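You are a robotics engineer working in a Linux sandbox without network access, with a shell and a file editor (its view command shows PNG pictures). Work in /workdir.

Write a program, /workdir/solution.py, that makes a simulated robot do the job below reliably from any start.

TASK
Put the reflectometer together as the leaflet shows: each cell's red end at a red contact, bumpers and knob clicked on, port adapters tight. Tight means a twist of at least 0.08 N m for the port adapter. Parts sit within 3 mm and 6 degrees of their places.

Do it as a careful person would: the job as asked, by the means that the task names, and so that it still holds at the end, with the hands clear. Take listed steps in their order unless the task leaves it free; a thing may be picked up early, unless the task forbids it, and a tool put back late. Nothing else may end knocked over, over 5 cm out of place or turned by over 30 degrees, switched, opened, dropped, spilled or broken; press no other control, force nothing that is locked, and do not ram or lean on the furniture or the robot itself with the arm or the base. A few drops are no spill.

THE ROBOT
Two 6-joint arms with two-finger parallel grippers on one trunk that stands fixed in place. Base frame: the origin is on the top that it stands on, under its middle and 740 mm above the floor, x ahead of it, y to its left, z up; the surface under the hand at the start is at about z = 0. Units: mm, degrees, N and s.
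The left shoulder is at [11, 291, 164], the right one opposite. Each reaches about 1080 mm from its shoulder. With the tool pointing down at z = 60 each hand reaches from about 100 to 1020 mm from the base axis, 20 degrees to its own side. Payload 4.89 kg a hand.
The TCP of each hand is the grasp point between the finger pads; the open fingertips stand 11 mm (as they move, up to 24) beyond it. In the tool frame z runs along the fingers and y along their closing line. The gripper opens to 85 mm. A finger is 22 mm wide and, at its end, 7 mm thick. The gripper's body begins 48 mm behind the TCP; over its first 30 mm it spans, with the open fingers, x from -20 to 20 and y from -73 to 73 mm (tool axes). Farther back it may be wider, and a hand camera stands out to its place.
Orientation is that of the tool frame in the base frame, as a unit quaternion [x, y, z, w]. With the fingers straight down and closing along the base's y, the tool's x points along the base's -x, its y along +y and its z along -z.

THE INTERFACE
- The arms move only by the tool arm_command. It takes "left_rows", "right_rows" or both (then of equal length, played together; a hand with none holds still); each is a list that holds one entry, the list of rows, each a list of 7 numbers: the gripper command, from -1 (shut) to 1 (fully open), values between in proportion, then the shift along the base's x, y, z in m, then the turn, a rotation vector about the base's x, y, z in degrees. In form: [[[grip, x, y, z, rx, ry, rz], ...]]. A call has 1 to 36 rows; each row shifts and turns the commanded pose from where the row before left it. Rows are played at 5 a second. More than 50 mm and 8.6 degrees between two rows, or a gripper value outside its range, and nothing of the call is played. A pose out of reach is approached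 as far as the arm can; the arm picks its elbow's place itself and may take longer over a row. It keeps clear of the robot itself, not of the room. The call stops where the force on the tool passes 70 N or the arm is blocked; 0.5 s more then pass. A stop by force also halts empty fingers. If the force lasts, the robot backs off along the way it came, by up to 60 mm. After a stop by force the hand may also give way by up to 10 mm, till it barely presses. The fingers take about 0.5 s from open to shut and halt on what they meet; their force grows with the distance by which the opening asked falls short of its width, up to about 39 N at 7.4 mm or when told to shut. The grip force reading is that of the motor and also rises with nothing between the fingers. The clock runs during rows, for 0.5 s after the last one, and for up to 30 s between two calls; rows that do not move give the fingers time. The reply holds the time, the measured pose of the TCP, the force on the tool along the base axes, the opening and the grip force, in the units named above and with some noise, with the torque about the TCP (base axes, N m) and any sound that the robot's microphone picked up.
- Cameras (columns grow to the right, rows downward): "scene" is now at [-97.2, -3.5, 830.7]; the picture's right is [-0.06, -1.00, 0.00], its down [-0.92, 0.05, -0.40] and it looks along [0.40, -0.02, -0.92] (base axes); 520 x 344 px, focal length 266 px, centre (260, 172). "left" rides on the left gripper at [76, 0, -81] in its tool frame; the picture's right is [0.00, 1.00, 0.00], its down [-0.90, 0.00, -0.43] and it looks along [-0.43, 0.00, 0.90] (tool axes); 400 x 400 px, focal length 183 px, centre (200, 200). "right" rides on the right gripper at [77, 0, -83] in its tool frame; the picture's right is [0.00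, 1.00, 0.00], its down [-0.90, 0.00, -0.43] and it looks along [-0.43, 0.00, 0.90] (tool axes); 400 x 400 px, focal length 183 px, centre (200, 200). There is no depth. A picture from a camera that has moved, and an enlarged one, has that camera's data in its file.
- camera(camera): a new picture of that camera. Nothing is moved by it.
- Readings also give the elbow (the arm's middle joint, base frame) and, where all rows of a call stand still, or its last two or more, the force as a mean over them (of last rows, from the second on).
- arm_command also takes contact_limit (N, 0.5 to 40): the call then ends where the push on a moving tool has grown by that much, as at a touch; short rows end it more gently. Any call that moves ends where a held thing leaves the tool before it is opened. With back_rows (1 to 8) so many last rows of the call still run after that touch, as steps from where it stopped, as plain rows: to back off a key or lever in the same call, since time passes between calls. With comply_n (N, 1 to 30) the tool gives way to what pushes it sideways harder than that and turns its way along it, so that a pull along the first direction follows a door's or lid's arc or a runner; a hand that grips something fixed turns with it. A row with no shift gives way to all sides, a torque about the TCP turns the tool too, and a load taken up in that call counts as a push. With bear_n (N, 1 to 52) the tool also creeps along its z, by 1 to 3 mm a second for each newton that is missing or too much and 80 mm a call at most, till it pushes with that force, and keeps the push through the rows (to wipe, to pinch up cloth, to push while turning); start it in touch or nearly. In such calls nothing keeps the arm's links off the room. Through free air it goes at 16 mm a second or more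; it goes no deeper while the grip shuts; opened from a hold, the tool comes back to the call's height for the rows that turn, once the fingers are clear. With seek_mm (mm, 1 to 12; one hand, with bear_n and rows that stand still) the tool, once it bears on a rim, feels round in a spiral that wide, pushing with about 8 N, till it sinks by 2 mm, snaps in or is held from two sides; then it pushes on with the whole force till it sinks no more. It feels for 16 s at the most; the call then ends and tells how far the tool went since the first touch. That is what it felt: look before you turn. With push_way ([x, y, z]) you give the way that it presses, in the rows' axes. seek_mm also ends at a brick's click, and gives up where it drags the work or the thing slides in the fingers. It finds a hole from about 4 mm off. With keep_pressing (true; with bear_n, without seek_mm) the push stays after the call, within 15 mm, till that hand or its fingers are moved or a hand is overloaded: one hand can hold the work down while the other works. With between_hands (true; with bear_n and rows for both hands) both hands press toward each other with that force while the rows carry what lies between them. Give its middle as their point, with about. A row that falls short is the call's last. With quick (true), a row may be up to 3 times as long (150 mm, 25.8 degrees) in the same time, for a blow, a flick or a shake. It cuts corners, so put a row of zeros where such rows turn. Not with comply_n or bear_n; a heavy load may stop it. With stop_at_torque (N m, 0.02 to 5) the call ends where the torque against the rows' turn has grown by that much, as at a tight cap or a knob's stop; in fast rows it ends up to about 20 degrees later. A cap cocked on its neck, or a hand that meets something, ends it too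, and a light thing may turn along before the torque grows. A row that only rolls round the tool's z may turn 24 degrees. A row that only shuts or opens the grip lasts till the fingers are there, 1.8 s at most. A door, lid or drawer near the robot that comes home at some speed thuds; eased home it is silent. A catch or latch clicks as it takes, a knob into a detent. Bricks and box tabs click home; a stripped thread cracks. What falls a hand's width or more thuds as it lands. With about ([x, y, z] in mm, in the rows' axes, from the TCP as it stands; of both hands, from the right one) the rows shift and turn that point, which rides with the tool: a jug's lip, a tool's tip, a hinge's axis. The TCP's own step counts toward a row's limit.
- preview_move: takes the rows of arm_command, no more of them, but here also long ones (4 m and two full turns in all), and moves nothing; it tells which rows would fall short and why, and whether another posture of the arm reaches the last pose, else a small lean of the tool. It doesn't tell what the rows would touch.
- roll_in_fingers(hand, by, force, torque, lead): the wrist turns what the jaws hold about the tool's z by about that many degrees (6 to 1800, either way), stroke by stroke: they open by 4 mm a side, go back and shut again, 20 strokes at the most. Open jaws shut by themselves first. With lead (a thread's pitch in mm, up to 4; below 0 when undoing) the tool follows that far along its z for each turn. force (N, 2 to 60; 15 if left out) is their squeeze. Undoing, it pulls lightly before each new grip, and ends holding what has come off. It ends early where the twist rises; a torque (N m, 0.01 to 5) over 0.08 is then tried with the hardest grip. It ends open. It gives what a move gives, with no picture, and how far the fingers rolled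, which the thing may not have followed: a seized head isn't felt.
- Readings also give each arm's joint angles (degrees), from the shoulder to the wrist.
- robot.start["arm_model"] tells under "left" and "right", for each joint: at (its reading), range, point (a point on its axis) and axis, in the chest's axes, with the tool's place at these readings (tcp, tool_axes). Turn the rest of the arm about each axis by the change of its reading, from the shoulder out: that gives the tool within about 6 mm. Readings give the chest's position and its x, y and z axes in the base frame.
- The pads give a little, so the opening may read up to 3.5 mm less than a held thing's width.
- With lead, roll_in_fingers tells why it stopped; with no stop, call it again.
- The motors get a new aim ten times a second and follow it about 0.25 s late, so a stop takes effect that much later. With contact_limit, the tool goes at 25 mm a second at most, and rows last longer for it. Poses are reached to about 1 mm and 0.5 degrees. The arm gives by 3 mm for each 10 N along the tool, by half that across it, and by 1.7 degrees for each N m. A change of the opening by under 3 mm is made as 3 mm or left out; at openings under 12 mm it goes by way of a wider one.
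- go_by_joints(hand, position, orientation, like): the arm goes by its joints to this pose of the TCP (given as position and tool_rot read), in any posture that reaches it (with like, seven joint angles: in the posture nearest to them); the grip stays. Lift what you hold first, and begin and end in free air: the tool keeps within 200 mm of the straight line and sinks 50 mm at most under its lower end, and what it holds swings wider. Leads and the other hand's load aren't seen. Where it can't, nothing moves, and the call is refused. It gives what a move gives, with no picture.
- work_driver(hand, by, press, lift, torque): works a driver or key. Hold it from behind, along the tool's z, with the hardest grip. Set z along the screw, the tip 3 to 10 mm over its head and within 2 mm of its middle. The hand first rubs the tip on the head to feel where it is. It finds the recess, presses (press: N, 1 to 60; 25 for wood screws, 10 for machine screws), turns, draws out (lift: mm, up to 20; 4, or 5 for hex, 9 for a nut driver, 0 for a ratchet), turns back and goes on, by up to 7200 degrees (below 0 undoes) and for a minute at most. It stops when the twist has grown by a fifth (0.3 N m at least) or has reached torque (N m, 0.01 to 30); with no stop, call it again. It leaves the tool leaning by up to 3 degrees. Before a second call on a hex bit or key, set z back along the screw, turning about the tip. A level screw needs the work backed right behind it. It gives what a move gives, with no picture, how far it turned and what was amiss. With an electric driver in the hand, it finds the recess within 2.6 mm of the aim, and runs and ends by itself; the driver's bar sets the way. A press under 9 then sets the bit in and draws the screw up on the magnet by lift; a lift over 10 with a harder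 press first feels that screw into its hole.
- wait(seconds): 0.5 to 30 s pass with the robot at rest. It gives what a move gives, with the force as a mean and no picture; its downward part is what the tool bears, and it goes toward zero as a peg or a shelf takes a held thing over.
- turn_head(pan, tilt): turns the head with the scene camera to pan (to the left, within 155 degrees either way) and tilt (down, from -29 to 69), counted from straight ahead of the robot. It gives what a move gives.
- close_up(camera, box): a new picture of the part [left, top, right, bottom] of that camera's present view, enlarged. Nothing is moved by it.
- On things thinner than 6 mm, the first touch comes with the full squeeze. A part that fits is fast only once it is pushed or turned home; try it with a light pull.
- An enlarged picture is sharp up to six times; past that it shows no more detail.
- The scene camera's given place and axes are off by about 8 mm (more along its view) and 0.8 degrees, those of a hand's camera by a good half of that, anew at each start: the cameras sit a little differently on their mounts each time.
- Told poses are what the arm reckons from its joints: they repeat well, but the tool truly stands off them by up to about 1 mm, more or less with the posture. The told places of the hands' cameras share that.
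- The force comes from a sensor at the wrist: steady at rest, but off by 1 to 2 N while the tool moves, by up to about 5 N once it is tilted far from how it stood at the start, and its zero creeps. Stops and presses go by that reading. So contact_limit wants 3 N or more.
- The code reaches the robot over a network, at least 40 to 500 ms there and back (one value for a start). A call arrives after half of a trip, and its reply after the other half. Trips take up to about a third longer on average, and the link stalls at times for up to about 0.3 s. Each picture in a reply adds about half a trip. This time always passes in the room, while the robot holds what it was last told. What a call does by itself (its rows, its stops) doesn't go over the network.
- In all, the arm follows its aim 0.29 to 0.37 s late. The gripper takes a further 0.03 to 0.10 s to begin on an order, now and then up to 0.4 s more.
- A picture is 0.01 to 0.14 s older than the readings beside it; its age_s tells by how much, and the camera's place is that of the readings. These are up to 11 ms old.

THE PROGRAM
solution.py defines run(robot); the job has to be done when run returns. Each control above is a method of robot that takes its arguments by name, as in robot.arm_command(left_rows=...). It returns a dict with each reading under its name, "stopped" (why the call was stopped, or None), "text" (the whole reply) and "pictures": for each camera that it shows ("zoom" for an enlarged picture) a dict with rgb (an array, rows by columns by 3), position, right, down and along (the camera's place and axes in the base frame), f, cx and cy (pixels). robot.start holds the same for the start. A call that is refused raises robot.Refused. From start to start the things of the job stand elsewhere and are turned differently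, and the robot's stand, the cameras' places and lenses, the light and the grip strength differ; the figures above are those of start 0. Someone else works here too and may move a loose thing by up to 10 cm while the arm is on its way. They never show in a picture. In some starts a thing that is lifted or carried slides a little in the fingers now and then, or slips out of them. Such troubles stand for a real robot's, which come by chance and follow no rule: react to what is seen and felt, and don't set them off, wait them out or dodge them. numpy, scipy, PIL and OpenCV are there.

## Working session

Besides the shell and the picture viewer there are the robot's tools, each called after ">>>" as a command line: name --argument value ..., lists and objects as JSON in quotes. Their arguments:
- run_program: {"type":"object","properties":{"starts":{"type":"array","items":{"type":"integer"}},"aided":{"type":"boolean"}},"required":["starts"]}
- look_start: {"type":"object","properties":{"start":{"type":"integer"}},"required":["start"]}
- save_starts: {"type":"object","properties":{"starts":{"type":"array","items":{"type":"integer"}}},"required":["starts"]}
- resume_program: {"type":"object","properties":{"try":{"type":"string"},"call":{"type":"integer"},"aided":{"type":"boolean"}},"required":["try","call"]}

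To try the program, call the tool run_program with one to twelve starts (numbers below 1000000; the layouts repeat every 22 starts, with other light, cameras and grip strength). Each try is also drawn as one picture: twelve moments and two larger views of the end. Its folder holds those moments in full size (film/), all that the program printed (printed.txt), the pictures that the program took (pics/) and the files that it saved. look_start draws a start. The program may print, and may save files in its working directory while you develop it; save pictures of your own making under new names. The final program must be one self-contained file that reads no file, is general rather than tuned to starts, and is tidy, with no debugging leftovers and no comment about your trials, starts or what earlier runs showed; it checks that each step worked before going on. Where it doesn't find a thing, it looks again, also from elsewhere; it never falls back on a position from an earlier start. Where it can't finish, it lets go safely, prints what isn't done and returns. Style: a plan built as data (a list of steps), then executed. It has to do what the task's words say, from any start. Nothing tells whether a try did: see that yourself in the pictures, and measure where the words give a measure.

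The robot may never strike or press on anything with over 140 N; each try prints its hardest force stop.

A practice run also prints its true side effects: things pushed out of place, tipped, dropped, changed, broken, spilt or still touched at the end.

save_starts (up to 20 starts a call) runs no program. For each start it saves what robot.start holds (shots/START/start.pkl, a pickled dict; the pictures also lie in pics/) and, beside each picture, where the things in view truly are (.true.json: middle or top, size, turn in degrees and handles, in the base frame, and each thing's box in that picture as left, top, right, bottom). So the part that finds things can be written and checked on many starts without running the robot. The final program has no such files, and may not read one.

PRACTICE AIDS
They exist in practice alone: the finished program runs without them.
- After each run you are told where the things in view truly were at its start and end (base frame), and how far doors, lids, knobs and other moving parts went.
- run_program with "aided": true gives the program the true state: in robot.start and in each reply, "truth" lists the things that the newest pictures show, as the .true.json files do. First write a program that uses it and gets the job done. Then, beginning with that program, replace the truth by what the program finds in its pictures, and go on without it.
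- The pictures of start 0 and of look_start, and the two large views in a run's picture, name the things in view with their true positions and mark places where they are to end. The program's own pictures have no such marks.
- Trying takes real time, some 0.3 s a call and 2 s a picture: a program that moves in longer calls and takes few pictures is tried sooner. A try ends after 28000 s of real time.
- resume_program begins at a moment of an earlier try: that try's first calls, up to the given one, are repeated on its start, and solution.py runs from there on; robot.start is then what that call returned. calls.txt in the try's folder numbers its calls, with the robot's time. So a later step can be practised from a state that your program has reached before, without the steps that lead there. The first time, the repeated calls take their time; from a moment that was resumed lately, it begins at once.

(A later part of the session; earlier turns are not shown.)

```bash
cd /workdir && cat src/58_scout.py; cat dev/harness.py; cat tmp/p2.py
```

```text
# --------------------------------------------------------------------------- looking

class Scout:
    """Keeps the bench's list of things true, with the cameras of the head and of the hands."""

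    def __init__(self, rig, bench, planner):
        self.rig, self.bench, self.planner, self.phantoms = rig, bench, planner, []

    def list_loose(self, chart, kinds):
        """Adds what a chart shows of the things that are missing, and stands those on a holder on its floor."""
        bench, known = self.bench, len(self.bench.loose)
        for kind in kinds:
            if bench.missing(kind) > 0:
                found = [thing for thing in find_loose(chart, kind, bench.things) if sum(
                    other.kind is kind and norm((other.pose - thing.pose)[:2, 3]) < 15 for other in self.phantoms) < 2]
                bench.loose += found[:bench.missing(kind)]
        for thing, holder in itertools.product(bench.loose[known:], bench.loose):
            if holder.kind in (TRAY, STAND) and thing.kind.radius < 40:
                floor = holder.kind.solids[0].points.max(0)
                if np.all(abs((inv(holder.pose) @ thing.pose)[:2, 3]) < floor[:2]):
                    sight = chart.view.eye - thing.pose[:3, 3]
                    thing.pose = shifted(thing.pose, sight * (floor[2] - thing.pose[2, 3]) / sight[2])

    def survey(self):
        """Finds everything anew with the head's camera, the arms out of its way."""
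        rig, bench = self.rig, self.bench
        for arm in sorted(rig.arms, key=lambda each: each.aim[2, 3]):
            self.planner.park(arm)
        rig.call("turn_head", pan=0, tilt=64)
        view = rig.overview()
        chart, kind = Chart(view, WORK_AREA), bench.work.kind if bench.work else BACK
        leaflet, shell = find_leaflet(chart), find_shell(chart, kind)
        note("survey", leaflet, shell)  #DEV
        if bench.leaflet and (leaflet is None or norm((leaflet - bench.leaflet.pose)[:3, 3]) < 10):
            leaflet = bench.leaflet.pose
        if leaflet is None or shell is None:
            raise Setback("the leaflet and the back shell were not both found")
        bench.leaflet, bench.work = Thing(LEAFLET, leaflet), Thing(kind, at(*shell[:2, 3], 0, yaw_of(shell)))
        if not all(arm.calibrated for arm in rig.arms):
            for arm in reversed(rig.arms):
                self.calibrate(arm)
            rig.mount = inv(view.told) @ bench.work.pose @ inv(shell) @ view.pose
            view.set_mount(rig.mount)
            leaflet = find_leaflet(Chart(view, WORK_AREA))
            if leaflet is not None:
                bench.leaflet.pose = leaflet
        bench.loose = []
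        self.list_loose(Chart(view, bench.leaflet.pose[:2, 3] + BEFORE_LEAFLET), LOOSE)
        note("missing", [(k.name, bench.missing(k)) for k in LOOSE if bench.missing(k)])  #DEV

    def calibrate(self, arm):
        """Finds how a hand's camera sits on its mount, by looking at the back shell from three sides."""
        work, views, poses = self.bench.work, [], []
        arm.mount = np.eye(4)
        heading = arm.posture(shifted(DOWN, work.pose[:3, 3]))[0]
        for roll, height in ((-105, 130), (0, 180), (105, 130)):
            tool = at(*work.pose[:2, 3], height, heading + roll * arm.side) @ at(x=30) @ DOWN
            self.planner.travel(arm, max((shifted(tool, [x, 0, 0]) for x in (0, 25, 50, 75)),
                                         key=lambda each: min(self.planner.room(arm, each), 35)))
            views.append(arm.look(work.cloud, 20))
            pose, _ = sweep(views[-1], work.kind.solids, poses[-1] if poses else work.pose, (), 40, 3, 18)
            pose, merit = confirm(views[-1], work.kind, pose, (), True)
            note("calibration view", pose, merit)  #DEV
            if merit < 0.4:
                raise Setback(f"the {arm.name} camera did not find the back shell")
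            poses.append(pose)
        system = np.vstack([np.c_[-view.pose[:3, :3], np.eye(3)[:, :2]] for view in views])
        *shift, x, y = np.linalg.lstsq(system, np.concatenate([pose[:3, 3] for pose in poses]), rcond=None)[0]
        for view in views:
            view.set_mount(at(*shift))
        pose = at(x, y, 0, yaw_of(poses[1]))
        for reach in (3.0, 1.5):
            pose, support, _, mount = fit(views, work.kind.solids, pose, reach=reach, mount_freedom=(5, 5, 5, 1, 1, 1))
        note("calibrated", arm.name, pose, support, mount[:3, 3], spin_of(mount))  #DEV
        if support < 0.6:
            raise Setback(f"the {arm.name} camera's views of the back shell disagree")
        work.pose, arm.mount, arm.calibrated = pose, mount, True

    def look_round(self, point, part):
        """Looks down on the bench round a point with a hand's camera, and closely at what might be the part."""
        tools = [at(point[0] + back, point[1], 210, yaw) @ at(x=30) @ DOWN for yaw in range(0, 360, 30)
                 for back in ([-60] if point[0] > 400 else [0, 90] if point[0] < 250 else [0])]
        arm, tool = self.planner.easiest(tools, 85, self.bench.obstacles(above=100))
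        arm.set_opening(85)
        self.planner.travel(arm, tool)
        view = arm.look([(point[0] + x, point[1] + y, 0) for x, y in corners_of(130, 130)])
        chart, things = Chart(view, np.add(point[:2], [[-200], [200]])), self.bench.things
        spots = [thing.pose[:3, 3] for thing in find_loose(chart, part, things)] + chart.strangers(part, things)
        note("spots", *spots)  #DEV
        for index, spot in enumerate(spots[:4]):
            if self.bench.missing(part) and all(norm((spot - other)[:2]) > 12 for other in spots[:index]):
                with contextlib.suppress(Setback):
                    self.examine(spot, part)

    def examine(self, point, part):
        """Looks at a point from two sides for a part that may lie there anyhow, and lists it."""
        bench, planner, views = self.bench, self.planner, []
        tools = [at(*point[:2], 10, yaw) @ frame(spin([0, lean, 0])) @ at(z=bench.ceiling + 20 + part.radius) @ DOWN
                 for yaw in range(0, 360, 20) for lean in (0, 30)]
        arm, tool = planner.easiest(tools, 85, bench.obstacles(above=60))
        arm.set_opening(85)
        for pose in (planner.lookout(arm, tool, Thing(part, at(*point))), tool):
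            planner.travel(arm, pose)
            views.append(arm.look([point], part.radius + 28))
        thing = find_fallen(views, part, point, bench.bodies())
        if thing and gap(thing.kind.bounds * [0.6, 0.6, 1], thing.pose, bench.obstacles()) > -4 - 20 * part.large:
            thing.kind = right_way_up(views[0], thing)
            note("examined", part.name, part.lies.index(thing.kind), thing.pose); [show(v.badly_lit(point), thing.kind.solids, thing.pose) for v in views]  #DEV
            thing.level(views[0].eye)
            bench.loose.append(thing)

    def search(self, part, point=None):
        """Looks for one more of a kind of part: round a point, with the head, then all over with the hands."""
        middle, missing = self.bench.leaflet.pose[1, 3], self.bench.missing(part)
        spots = [self.bench.work.pose[:3, 3]] + [(x, middle + y * way) for x, way in ((150, 1), (410, -1))
                                                 for y in range(-390, 391, 260)]
        looks = [functools.partial(self.look_round, point, part)] * (point is not None) + [self.survey]
        for look in looks + [functools.partial(self.look_round, spot, part) for spot in spots]:
            with contextlib.suppress(Setback):
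                look()
            if self.bench.missing(part) < missing:
                return
        self.phantoms = []
        raise Setback(f"no {part.name} was found")

    def sight(self, arm, thing):
        """Measures a loose thing with a hand's camera, and gives the view."""
        kind, others = thing.kind, self.bench.bodies(thing)
        view = arm.look(thing.cloud, 16)
        view = view.badly_lit(thing.pose[:3, 3]) if thing.askew else view
        pose, _ = sweep(view, kind.solids, thing.pose, others, 14, kind.period and 5, 12 * kind.large)
        pose, merit = confirm(view, kind, pose, others, kind.large or kind is CELL)
        note("sighted", kind.name, pose, merit, "off", (pose - thing.pose)[:3, 3]); show(view, kind.solids, pose, others)  #DEV
        if merit < 0.4 or right_way_up(view, Thing(kind, pose)) is not kind:
            self.bench.loose.remove(thing)
            self.phantoms.append(thing)
            raise Lost(f"the {kind.name} does not lie as it seemed to", thing.pose[:3, 3])
        thing.pose, thing.seen_close = pose, True
        return view

    def sight_again(self, arm, thing, first):
        """Checks from a second side that a thing still lies where a first view showed it, and finds its height."""
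        kind, others = thing.kind, self.bench.bodies(thing)
        view = arm.look(thing.cloud, 8)
        view = view if first.well_lit else view.badly_lit(thing.pose[:3, 3])
        tilt = 4 if kind in (CELL, BOARD, FRONT) or thing.askew else 0
        pose = fit([first, view], kind.solids, thing.pose, others, kind.freedom((3, 3, 4), (tilt, tilt, 3)), 4).pose
        support = fit([view], kind.solids, pose, others, kind.freedom((0.3, 0.3, 0), (0, 0, 0.3)), 1.5).support
        note("again", kind.name, pose, support, "off", (pose - thing.pose)[:3, 3]); show(view, kind.solids, pose, others)  #DEV
        if support < 0.3:
            raise Setback(f"the {kind.name} has moved")
        thing.pose = pose
        thing.level(first.eye)

    def find_work(self, arm):
        """Measures where the work stands; if it has been moved, finds it again."""
        work = self.bench.work
        view, others = arm.look(work.cloud, 5), self.bench.bodies(work) + ([arm.load.body] if arm.held else [])
        starts = [sweep(view, work.kind.solids, work.pose, others, *limits)[0] for limits in ((6, 2), (24, 5))]
        result = likeliest(fit([view], work.kind.solids, at(*pose[:2, 3], 0, yaw_of(pose)), others,
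                               (5, 5, 0.3, 0.1, 0.1, 3)) for pose in starts)[0]
        note("work", result.pose, result.support, result.edges); show(view, work.kind.solids, result.pose, others)  #DEV
        if result.support < 0.32:
            self.planner.failures.append((arm, arm.aim))
            self.survey()
            raise Setback("the work was not where it had been")
        work.pose = at(*result.pose[:3, 3], yaw_of(result.pose))

    def find_hold(self, arm):
        """Measures how the part sits in the fingers."""
        pads = at(z=tip_reach(arm.width) - 6)
        solids, others = [solid.moved(inv(pads) @ arm.hold) for solid in arm.held.solids], self.bench.bodies()
        pose, twist = arm.pose @ pads, float(arm.held.period > 0)
        view = arm.look(arm.load.cloud, 10).badly_lit(pose[:3, 3])
        best = fit([view], solids, pose, others, (0.8, 1, 0.4, 0.5 * twist, 2 * twist, twist))
        note("in hand", arm.held.name, best.support, best.edges, (inv(pose) @ best.pose)[:3, 3], spin_of(inv(pose) @ best.pose)); show(view, solids, best.pose, others)  #DEV
        if best.support < 0.7:
            slides = np.array(list(itertools.product(steps_within(8, 0.6), [0], steps_within(8, 0.6)))) @ pose[:3, :3].T
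            coarse, freedom = view.shrunk(2), (2, 1, 2, 0.5, 3, twist)
            starts = likeliest(scan(coarse, solids, [pose @ frame(spin([0, pitch, 0]))], slides, others)
                               for pitch in steps_within(20, 2))
            slid = likeliest(fit([view], solids, start, others, freedom) for start, _ in starts[:3])[0]
            note("slid?", slid.support, slid.edges, (inv(pose) @ slid.pose)[:3, 3], spin_of(inv(pose) @ slid.pose)); show(view, solids, slid.pose, others)  #DEV
            best = slid if slid.support > max(best.support + 0.2, 0.5) else best
        if best.support > 0.35:
            arm.hold = inv(arm.pose) @ best.pose @ inv(pads) @ arm.hold

    def check_seat(self, arm, step, thing):
        """Makes sure that a thing which should lie in a step's seat is seen to do so."""
        self.find_work(arm)
        kind, others = thing.kind, self.bench.bodies(thing)
        seat = min(self.bench.seats_of(step), key=lambda each: norm(spin_of(each @ inv(thing.pose)))) @ at(z=step.rest)
        view, freedom = arm.look(thing.cloud, 8), kind.freedom((2, 2, 0.2), (0.6, 0.6, 3))
        pose, support, _, _ = likeliest(fit([each], kind.solids, seat, others, freedom, 2.5)
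                                        for each in (view, view.badly_lit(seat[:3, 3])))[0]
        aside, _, angle = self.bench.misfit(step, pose)
        note("inspect", kind.name, inv(seat) @ pose, support, "likeness", likeness(view, kind.solids, pose, others)); show(view, kind.solids, pose, others)  #DEV
        if support < 0.45 or likeness(view, kind.solids, pose, others) < 0.5 or aside > 2.6 or angle > 3:
            self.bench.loose.remove(thing)
            raise Lost(f"the {kind.name} does not seem to lie in its seat", seat[:3, 3])
        thing.pose = pose
import pickle, time, os
_T0 = time.time()
_N = [0]
_PICS = [0]
def _fmt(a):
    if isinstance(a, np.ndarray) and a.shape == (4, 4):
        return "<%.2f %.2f %.2f y%.2f t%.2f>" % (*a[:3, 3], yaw_of(a), tilt_of(a))
    if isinstance(a, np.ndarray):
        return "[" + " ".join("%.2f" % v for v in a.ravel()) + "]"
    if isinstance(a, (float, np.floating)):
        return "%.2f" % a
    if isinstance(a, Grip):
        return "grip(%g,%g,y%g,w%g)" % (a.x, a.y, a.yaw, a.width)
    return str(a)
def note(*a):
    with open("log.txt", "a") as f:
        print(*[_fmt(x) for x in a], file=f)
class Spy:
    def __init__(s, r):
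        s.r, s.start, s.Refused = r, r.start, r.Refused
    def __getattr__(s, name):
        def call(**k):
            _N[0] += 1
            try:
                r = getattr(s.r, name)(**k)
            except s.Refused as e:
                note("    #%d" % _N[0], name, "REFUSED", e)
                raise
            h = k.get("hand") or ("left" if "left_rows" in k else "right" if "right_rows" in k else None)
            o = {a: b for a, b in k.items() if not a.endswith("_rows") and a not in ("hand", "push_way")}
            if name == "preview_move":
                note("    #%d" % _N[0], "preview", r["text"][:200])
            elif h:
                known = ("left", "right", "time", "chest", "head", "text", "pictures", "stopped", "truth")
                extra = {a: b for a, b in r.items() if not a.startswith(known)}
                note("    #%d" % _N[0], "t%.0f/%.0f" % (r["time"], time.time() - _T0), h[0], len(k.get(h + "_rows", [[]])[0]), o or "", r[h + "_position"], "F", r[h + "_wrist_force"], "Tz", r[h + "_wrist_torque"][2],
                     "o", r[h + "_opening"], r[h + "_finger_force"], r["stopped"] or "", extra or "")
            if "truth" in r and r.get("pictures"):
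                s.truth = r["truth"]
            return r
        return call
def record(arm, picture, view):
    _PICS[0] += 1
    if view is not None:
        view.number = _N[0]
    os.makedirs("rec", exist_ok=True)
    d = dict(picture, rgb=cv2.imencode(".png", np.clip(picture["rgb"], 0, 255).astype(np.uint8))[1])
    if arm:
        d.update(mount=arm.mount, gain=arm.gain, tool=arm.pose, opening=arm.reading("opening"), held=arm.held and arm.held.name, hold=arm.hold, hand=arm.name)
    if _JOB:
        d["state"] = _state(_JOB[0])
    pickle.dump(d, open("rec/%04d.pkl" % _N[0], "wb"))
def show(view, solids, pose, others=()):
    im = (255 * (np.clip(view.rgb, 0, 255) / 255) ** .8).astype(np.uint8)
    o = likeliest_outline(view, solids, pose, others, 0.8)
    if len(o.points):
        px = view.project(carry(pose, o.points)); t, f = o.match(pose, .6)
        ok = f & (norm(t - px, axis=1) < 1.6 * np.maximum(.7, .25 * o.scale))
        for p, a in zip(px, ok):
            cv2.circle(im, tuple(np.round(p * 8).astype(int)), 6, (0, 255, 0) if a else (255, 0, 255), -1, cv2.LINE_AA, 3)
    os.makedirs("fit", exist_ok=True)
    name = "fit/%04d" % getattr(view, "number", _N[0])
    while os.path.exists(name + ".jpg"):
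        name += "b"
    cv2.imwrite(name + ".jpg", im[..., ::-1])
    note("      shown", name)
_JOB = []
def _state(job):
    b = job.bench
    return dict(leaflet=b.leaflet and b.leaflet.pose, work=b.work and b.work.pose, loose=[(t.kind.name, t.pose, t.seen_close) for t in b.loose],
                fitted=[(t.kind.name, t.pose) for t in b.fitted], mount=job.rig.mount,
                arms=[(a.mount, a.gain, a.calibrated, a.aim, a.grip, a.held and a.held.name, a.hold) for a in job.rig.arms])
def checkpoint(job, steps):
    n = len(job.bench.fitted)
    note("=== step", n, steps and steps[0].kind.name, "call", _N[0], "cpu", time.process_time())
    pickle.dump(_state(job), open("state_%02d.pkl" % n, "wb"))
    if STOP and n > STOP:
        steps.clear()
def load_state(job, s):
    kinds, b = {k.name: k for k in LOOSE + [BACK]}, job.bench
    kinds["board stand"] = STAND
    b.leaflet = Thing(LEAFLET, s["leaflet"])
    b.fitted = [Thing(kinds[n], p) for n, p in s["fitted"]]
    b.work = Thing(Kind("work", [so.moved(p.pose) for p in b.fitted for so in p.kind.solids], "orange", 360), s["work"], True)
    b.loose = [Thing(kinds[n], p, c) for n, p, c in s["loose"]]
    job.rig.mount = s["mount"]
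    for a, v in zip(job.rig.arms, s["arms"]):
        a.mount, a.gain, a.calibrated, a.aim, a.grip = v[:5]
        a.held, a.hold = v[5] and kinds[v[5]], v[6]
def restore(job):
    _JOB.append(job)
    if not RESUME or job.rig.state["time"] < 5:
        return 0
    s = pickle.load(open(RESUME, "rb"))
    load_state(job, s.get("state", s))
    if "state" in s:
        for a in job.rig.arms:
            a.aim = a.pose
            if a.held: a.width = min((g.width for g in a.held.grips), key=lambda w: abs(w - a.reading("opening")))
    return len(job.bench.fitted) - 1
def snap(arm, name, box=None):
    if box: p = arm.rig.call("close_up", camera=arm.name, box=box)["pictures"]["zoom"]
    else: p = arm.rig.call("camera", camera=arm.name)["pictures"][arm.name]
    cv2.imwrite(name + ".png", np.asarray(p["rgb"])[..., ::-1])
    pickle.dump(dict(p, mount=arm.mount, gain=arm.gain, tool=arm.pose, opening=arm.reading("opening")), open(name + ".pkl", "wb"))
def measure(arm, tag):
    v = arm.look(carry(arm.pose @ arm.hold, arm.held.cloud), 6)
    res = []
    for b in (-12, -8, -4, 0, 4, 8, 12):
        p = arm.pose @ at(z=20) @ frame(spin([0, b, 0])) @ at(z=-20) @ arm.hold
        r = fit([v.shrunk(2)], arm.held.solids, p, (), (3, 3, 3, 5, 5, 5), 5)
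        res.append(fit([v], arm.held.solids, r.pose, (), (3, 3, 3, 5, 5, 5), 2))
    r = max(res, key=lambda r: r.support)
    note(tag, r.support, inv(arm.pose @ arm.hold) @ r.pose, spin_of(inv(arm.pose @ arm.hold) @ r.pose), arm.reading("wrist_torque"))
    show(v, arm.held.solids, r.pose)

def run(robot):
    robot = Spy(robot)
    job = Job(robot); restore(job)
    b, pl = job.bench, job.planner
    job.scout.survey()
    rng = np.random.default_rng(int(abs(b.work.pose[0,3])*100))
    sets = [[CELL, LASER, DETECTOR, CELL, CAPS["red"], BUMPER, ADAPTER, KNOB, DISPLAY], [LASER, DETECTOR, BOARD, CAPS["yellow"], BUMPER, FRONT]]
    for n, kind in enumerate(sets[int(b.work.pose[1,3] > 0)]):
        try:
            step = next(s for s in PLAN if s.kind is kind)
            things = [t for t in b.loose if t.kind is kind]
            if not things: continue
            arm = job.take(things[0], step, 5).arm
            a = n * 2.4
            edge = carry(b.work.pose, np.clip([130 * math.cos(a), 80 * math.sin(a), 0], [-96, -54, 0], [96, 54, 0]) * (1.7 if not kind.period else 0.5 if kind.large else 1) + rng.uniform(-7, 7, 3))
            job.hover_over(arm, job.bring(arm, pl.deliveries(arm, arm.load, arm.hold, arm.width, [at(*edge[:2], 50, y) for y in range(0, 360, 45)])))
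            arm.held = None
            arm.jaws(85)
            for off in (30, -90):
                arm, tool = pl.easiest([at(*edge[:2], 200, yaw) @ at(x=off) @ DOWN for yaw in range(0, 360, 30)], 85, b.obstacles(above=100))
                arm.set_opening(85)
                pl.travel(arm, tool)
                arm.look([(edge[0] + x, edge[1] + y, 0) for x, y in corners_of(70 + kind.radius / 2, 70 + kind.radius / 2)])
                note("dropped", kind.name, "|", edge, _N[0])
        except Setback as e:
            note("SETBACK", e)
            if any(a.held for a in job.rig.arms): break
```

```bash
cd /workdir && cat summ.py st lg; python3 - <<'E'
import glob,re,collections
d=collections.defaultdict(list)
for f in sorted(glob.glob('runs/018*/log.txt')):
    k=None
    for l in open(f):
        if l.startswith('pick '): k=l[5:].split(' <')[0]
        if l.startswith('proud'): d[k].append(float(l.split()[1]))
for k,v in d.items(): print(k, sorted(v))
E
```

```text
import sys,glob,re
for d in sorted(glob.glob('/workdir/runs/%s*'%sys.argv[1])):
    out=[];cur='1:'
    for l in open(d+'/log.txt'):
        l=l.strip()
        if l.startswith('=== step'): out.append(cur);cur=l.split()[2]+':'
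        elif l.startswith('proud'): cur+=' %.1f'%float(l.split()[1])
        elif l.startswith('felt'): cur+=' f%.1f'%float(l.strip(']').split()[-1])
        elif l.startswith('pressed'): cur+=' p%.1f%s'%(float(l.strip(']').split()[-1]),'' if 'None' in l else '*')
        elif l.startswith('rolled'): cur+=' R'+('!' if 'rose to the torque' in l else '')
        elif l.startswith('set down'): cur+=' DOWN'
        elif l.startswith('SETBACK'): cur+=' SLIP' if 'slipped' in l else ' X'
        elif l.startswith('not allowed'): cur+=' na'
        elif l.startswith('#'):
            if 'leant' in l or 'blocked' in l or 'passed its limit' in l: cur+=' HIT'
            m=re.search(r"'heard': '([^']*)'",l)
            if m and 'bear_n' not in l: cur+=' (%s)'%m.group(1)
        m=re.match(r'(in hand|slid\?).* (\d\.\d\d) \d+ \[(.*)\] \[(.*)\]',l)
        if m:
            v=[float(x) for x in (m.group(3)+' '+m.group(4)).split()];s=float(m.group(2))
            if (max(map(abs,v[:3]))>1.8 or max(map(abs,v[3:]))>2.5) and (m.group(1)=='in hand' or s>max(last+.12,.45)): cur+=' <%.2f x%.1f y%.1f z%.1f p%.1f>'%(s,v[0],v[1],v[2],v[4])
            last=s
    print(d.split('/')[-1],' | '.join(out+[cur]))
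#!/bin/bash
# st run step [n] : condensed log of a step, with picture numbers
d=$(ls -d /workdir/runs/$1 | head -1)
if [ $2 = 1 ]; then r="1,/=== step 2 /p"; else r="/=== step $2 /,/=== step $(($2+1)) /p"; fi
sed -n "$r" $d/log.txt | grep -v 'candidate\|preview every' | sed -e ':a;N;$!ba;s/\n *shown fit\// @/g' | sed -e 's/ the force on the tool changed by as much as was asked.*got/ TOUCH/; s/; the commanded pose is now the measured one//; s/stopped in row/row/; s/(\(left\|right\) hand)://' -e "s/{'contact_limit': \([0-9.]*\)}/lim\1/; s/, / /g; s/ Tz [-0-9.]*//; s#/[0-9]* \([lr]\) # \1#; s/^ *//" | grep -E -v "${X:-^$}" | cut -c1-${W:-170} | head -${3:-60}
#!/bin/bash
# lg run [from-pattern] [n]
d=$(ls -d /workdir/runs/$1* | head -1)
grep -v 'candidate\|shown fit\|preview every' $d/log.txt | sed -e 's/ the force on the tool changed by as much as was asked.*got/ TOUCH/; s/; the commanded pose is now the measured one//; s/stopped in row/row/; s/(\(left\|right\) hand)://' -e "s/{'contact_limit': \([0-9.]*\)}/lim\1/; s/, / /g" | sed -n "/${2:-.}/,\$p" | cut -c1-${W:-200} | head -${3:-200}
cell [-0.58, -0.56, -0.39, -0.39, -0.37, -0.18, -0.15, -0.07, -0.06, -0.04, 0.01, 0.04, 0.08, 0.3, 0.42, 0.51, 0.54, 0.55, 0.55, 0.58, 0.66, 0.66, 0.75, 0.78, 8.67]
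laser module [-0.56, -0.05, 0.02, 0.35, 0.55, 0.79, 0.86, 1.39, 3.2]
detector module [-0.39, -0.07, 0.1, 0.13, 0.23, 0.45, 0.49, 3.6]
keypad board [-0.87, -0.87, -0.8, -0.51, -0.46, -0.33, 1.31]
red key cap [-2.26, -0.54, -0.45, -0.33, -0.29, -0.02, 0.49, 2.74, 2.9, 3.03, 3.21, 6.35, 6.99, 7.96, 8.93]
blue key cap [-0.33, -0.28, -0.22, -0.14, -0.06, 0.1, 0.62, 5.45]
yellow key cap [-0.78, -0.58, -0.47, -0.41, -0.09, 0.36, 0.46]
green key cap [-0.45, -0.43, -0.2, -0.02, 0.07, 2.04, 2.25, 3.29, 3.33, 3.49, 3.53, 3.64, 3.66, 3.68, 3.7, 3.72, 3.95, 4.08, 5.05, 5.69, 5.96, 8.92, 8.98, 9.29, 12.08, 12.53, 12.82]
display module [-0.49, -0.4, -0.37, -0.22, -0.07, 0.12, 1.21, 1.81]
front shell [-0.25, -0.2, -0.14, -0.05, 0.32, 0.49, 0.76, 15.18, 15.23, 16.39, 16.83, 17.05]
corner bumper [-1.96, -1.89, -1.49, -1.43, -1.41, -1.11, -0.89, -0.88, -0.85, -0.72, -0.68, -0.62, -0.62, -0.53, -0.46, -0.37, -0.35, -0.33, -0.16, -0.11, -0.1, -0.09, -0.03, 0.03, 0.05, 0.05, 0.39, 0.53, 2.9, 4.92, 5.91, 6.03, 6.07, 6.12, 6.16, 6.16, 6.29, 6.53, 6.53, 6.54, 6.6, 6.61, 6.76, 6.84, 6.87, 6.88, 6.88, 6.92, 6.99, 7.19, 7.2, 7.2, 7.29, 7.33, 7.34, 7.34, 7.41, 7.44, 7.45, 7.52, 7.52, 7.55, 7.56, 7.61, 7.62, 7.64, 7.71, 7.82, 7.84, 7.86, 8.03, 8.04, 8.28, 8.41, 8.42, 8.55, 8.57, 8.63, 8.84, 8.85, 8.86, 8.92, 9.02, 9.03, 9.13, 9.19, 9.3, 9.38, 9.39, 9.4, 9.44, 9.46, 9.8]
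port adapter [-0.73, -0.72, -0.46, -0.35, -0.23, -0.17, -0.14, -0.12, -0.09, 0.0, 0.12, 0.26, 0.37, 0.66]
jog knob [-5.57, -2.16, -2.14, -2.1, -1.98, -1.42, -1.27, 6.23, 6.51, 6.66, 6.78, 10.39, 10.6, 20.56, 20.95, 21.12, 21.19, 21.2, 22.06]
```

```bash
cd /workdir && grep -h -i "seek" runs/019*/log.txt runs/020*/log.txt | cut -c1-330 | head -20; cat tmp/p1.py | head -40
```

```text
    #6 t884/867 r 2 {'bear_n': 8, 'seek_mm': 4} [338.9, -24.7, 60.6] F [-0.3, 0.2, 0.4] Tz -0.02 o 23.60 37.40 stopped in row 2 (right hand): it sank and bears again, or is held from two sides; the commanded pose is now the measured one {'the right tool went since the first touch': [1.0, -1.3, -9.4]}
    #11 t898/897 r 2 {'bear_n': 8, 'seek_mm': 4} [338.9, -24.9, 60.7] F [-0.3, 0.1, 1.4] Tz -0.02 o 23.60 38.20 stopped in row 2 (right hand): it sank and bears again, or is held from two sides; the commanded pose is now the measured one {'the right tool went since the first touch': [1.9, -2.8, -9.5]}
    #16 t912/928 r 2 {'bear_n': 8, 'seek_mm': 4} [338.6, -25.0, 60.4] F [0.0, 0.2, 0.9] Tz -0.02 o 23.60 37.70 stopped in row 2 (right hand): it sank and bears again, or is held from two sides; the commanded pose is now the measured one {'the right tool went since the first touch': [-1.3, -3.6, -9.5]}
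    #21 t925/952 r 2 {'bear_n': 8, 'seek_mm': 4} [339.3, -25.2, 60.6] F [-0.6, 0.0, 1.3] Tz -0.02 o 23.60 38.00 stopped in row 2 (right hand): it sank and bears again, or is held from two sides; the commanded pose is now the measured one {'the right tool went since the first touch': [-1.8, 0.1, -9.4]}
    #26 t938/978 r 2 {'bear_n': 8, 'seek_mm': 4} [339.8, -25.1, 60.8] F [0.1, 0.0, 0.8] Tz -0.02 o 23.60 37.60 stopped in row 2 (right hand): it sank and bears again, or is held from two sides; the commanded pose is now the measured one {'the right tool went since the first touch': [2.8, 0.1, -9.5]}
    #3 t877/17 r 2 {'bear_n': 8, 'seek_mm': 5} [338.6, -24.8, 60.7] F [-0.4, 0.1, 0.3] Tz -0.02 o 23.60 37.00 stopped in row 2 (right hand): it sank and bears again, or is held from two sides; the commanded pose is now the measured one {'the right tool went since the first touch': [1.0, -1.1, -9.4]}
    #4 t882/33 r 2 {'bear_n': 8, 'seek_mm': 5} [339.3, -27.7, 60.7] F [-0.4, 0.2, 1.2] Tz -0.03 o 23.60 37.80 stopped in row 2 (right hand): it sank and bears again, or is held from two sides; the commanded pose is now the measured one {'the right tool went since the first touch': [0.6, -3.1, 0.3]}
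    #5 t887/46 r 2 {'bear_n': 4, 'seek_mm': 5} [338.6, -27.8, 60.8] F [-0.6, 0.3, 0.9] Tz -0.02 o 23.60 38.20 stopped in row 2 (right hand): it sank and bears again, or is held from two sides; the commanded pose is now the measured one {'the right tool went since the first touch': [-0.7, -0.4, 0.1]}
    #9 t911/104 r 2 {'bear_n': 5, 'seek_mm': 6} [330.1, -16.0, 67.2] F [1.2, 1.6, 4.2] Tz 0.02 o 23.60 37.70  {'the right tool went since the first touch': [-5.5, 4.4, -3.0]}
    #13 t924/129 r 2 {'bear_n': 5, 'seek_mm': 6} [340.2, -27.6, 60.6] F [-0.8, -0.1, 0.6] Tz -0.01 o 23.60 37.30 stopped in row 2 (right hand): it sank and bears again, or is held from two sides; the commanded pose is now the measured one {'the right tool went since the first touch': [-2.1, 1.1, -9.5]}
    #17 t949/185 r 2 {'bear_n': 5, 'seek_mm': 6} [319.0, -44.4, 66.0] F [-1.2, 4.5, 5.5] Tz -0.04 o 23.60 37.50  {'the right tool went since the first touch': [6.1, -1.1, -0.2]}

def run(robot):
    robot = Spy(robot)
    job = Job(robot); restore(job)
    arm = job.rig.arms[0]
    start = arm.pose
    for k in range(2):
        r = arm.bear(8, 2, seek_mm=5)
        note(r["text"][-300:].replace("\n"," | "))
    r = arm.bear(4, 2, seek_mm=5)
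    arm.go(shifted(arm.pose, [0,0,35]))
    for off in [(-3,3),(5,-5),(-25,-20)]:
        arm.go(shifted(start, [*off, 25]))
        arm.creep(shifted(start, [*off, -12]), 1.5, 4)
        r = arm.bear(5, 2, seek_mm=6)
        note(r["text"][-300:].replace("\n"," | "))
        arm.go(shifted(arm.pose, [0,0,25]))
    job.scout.find_work(arm); job.scout.find_hold(arm)
```

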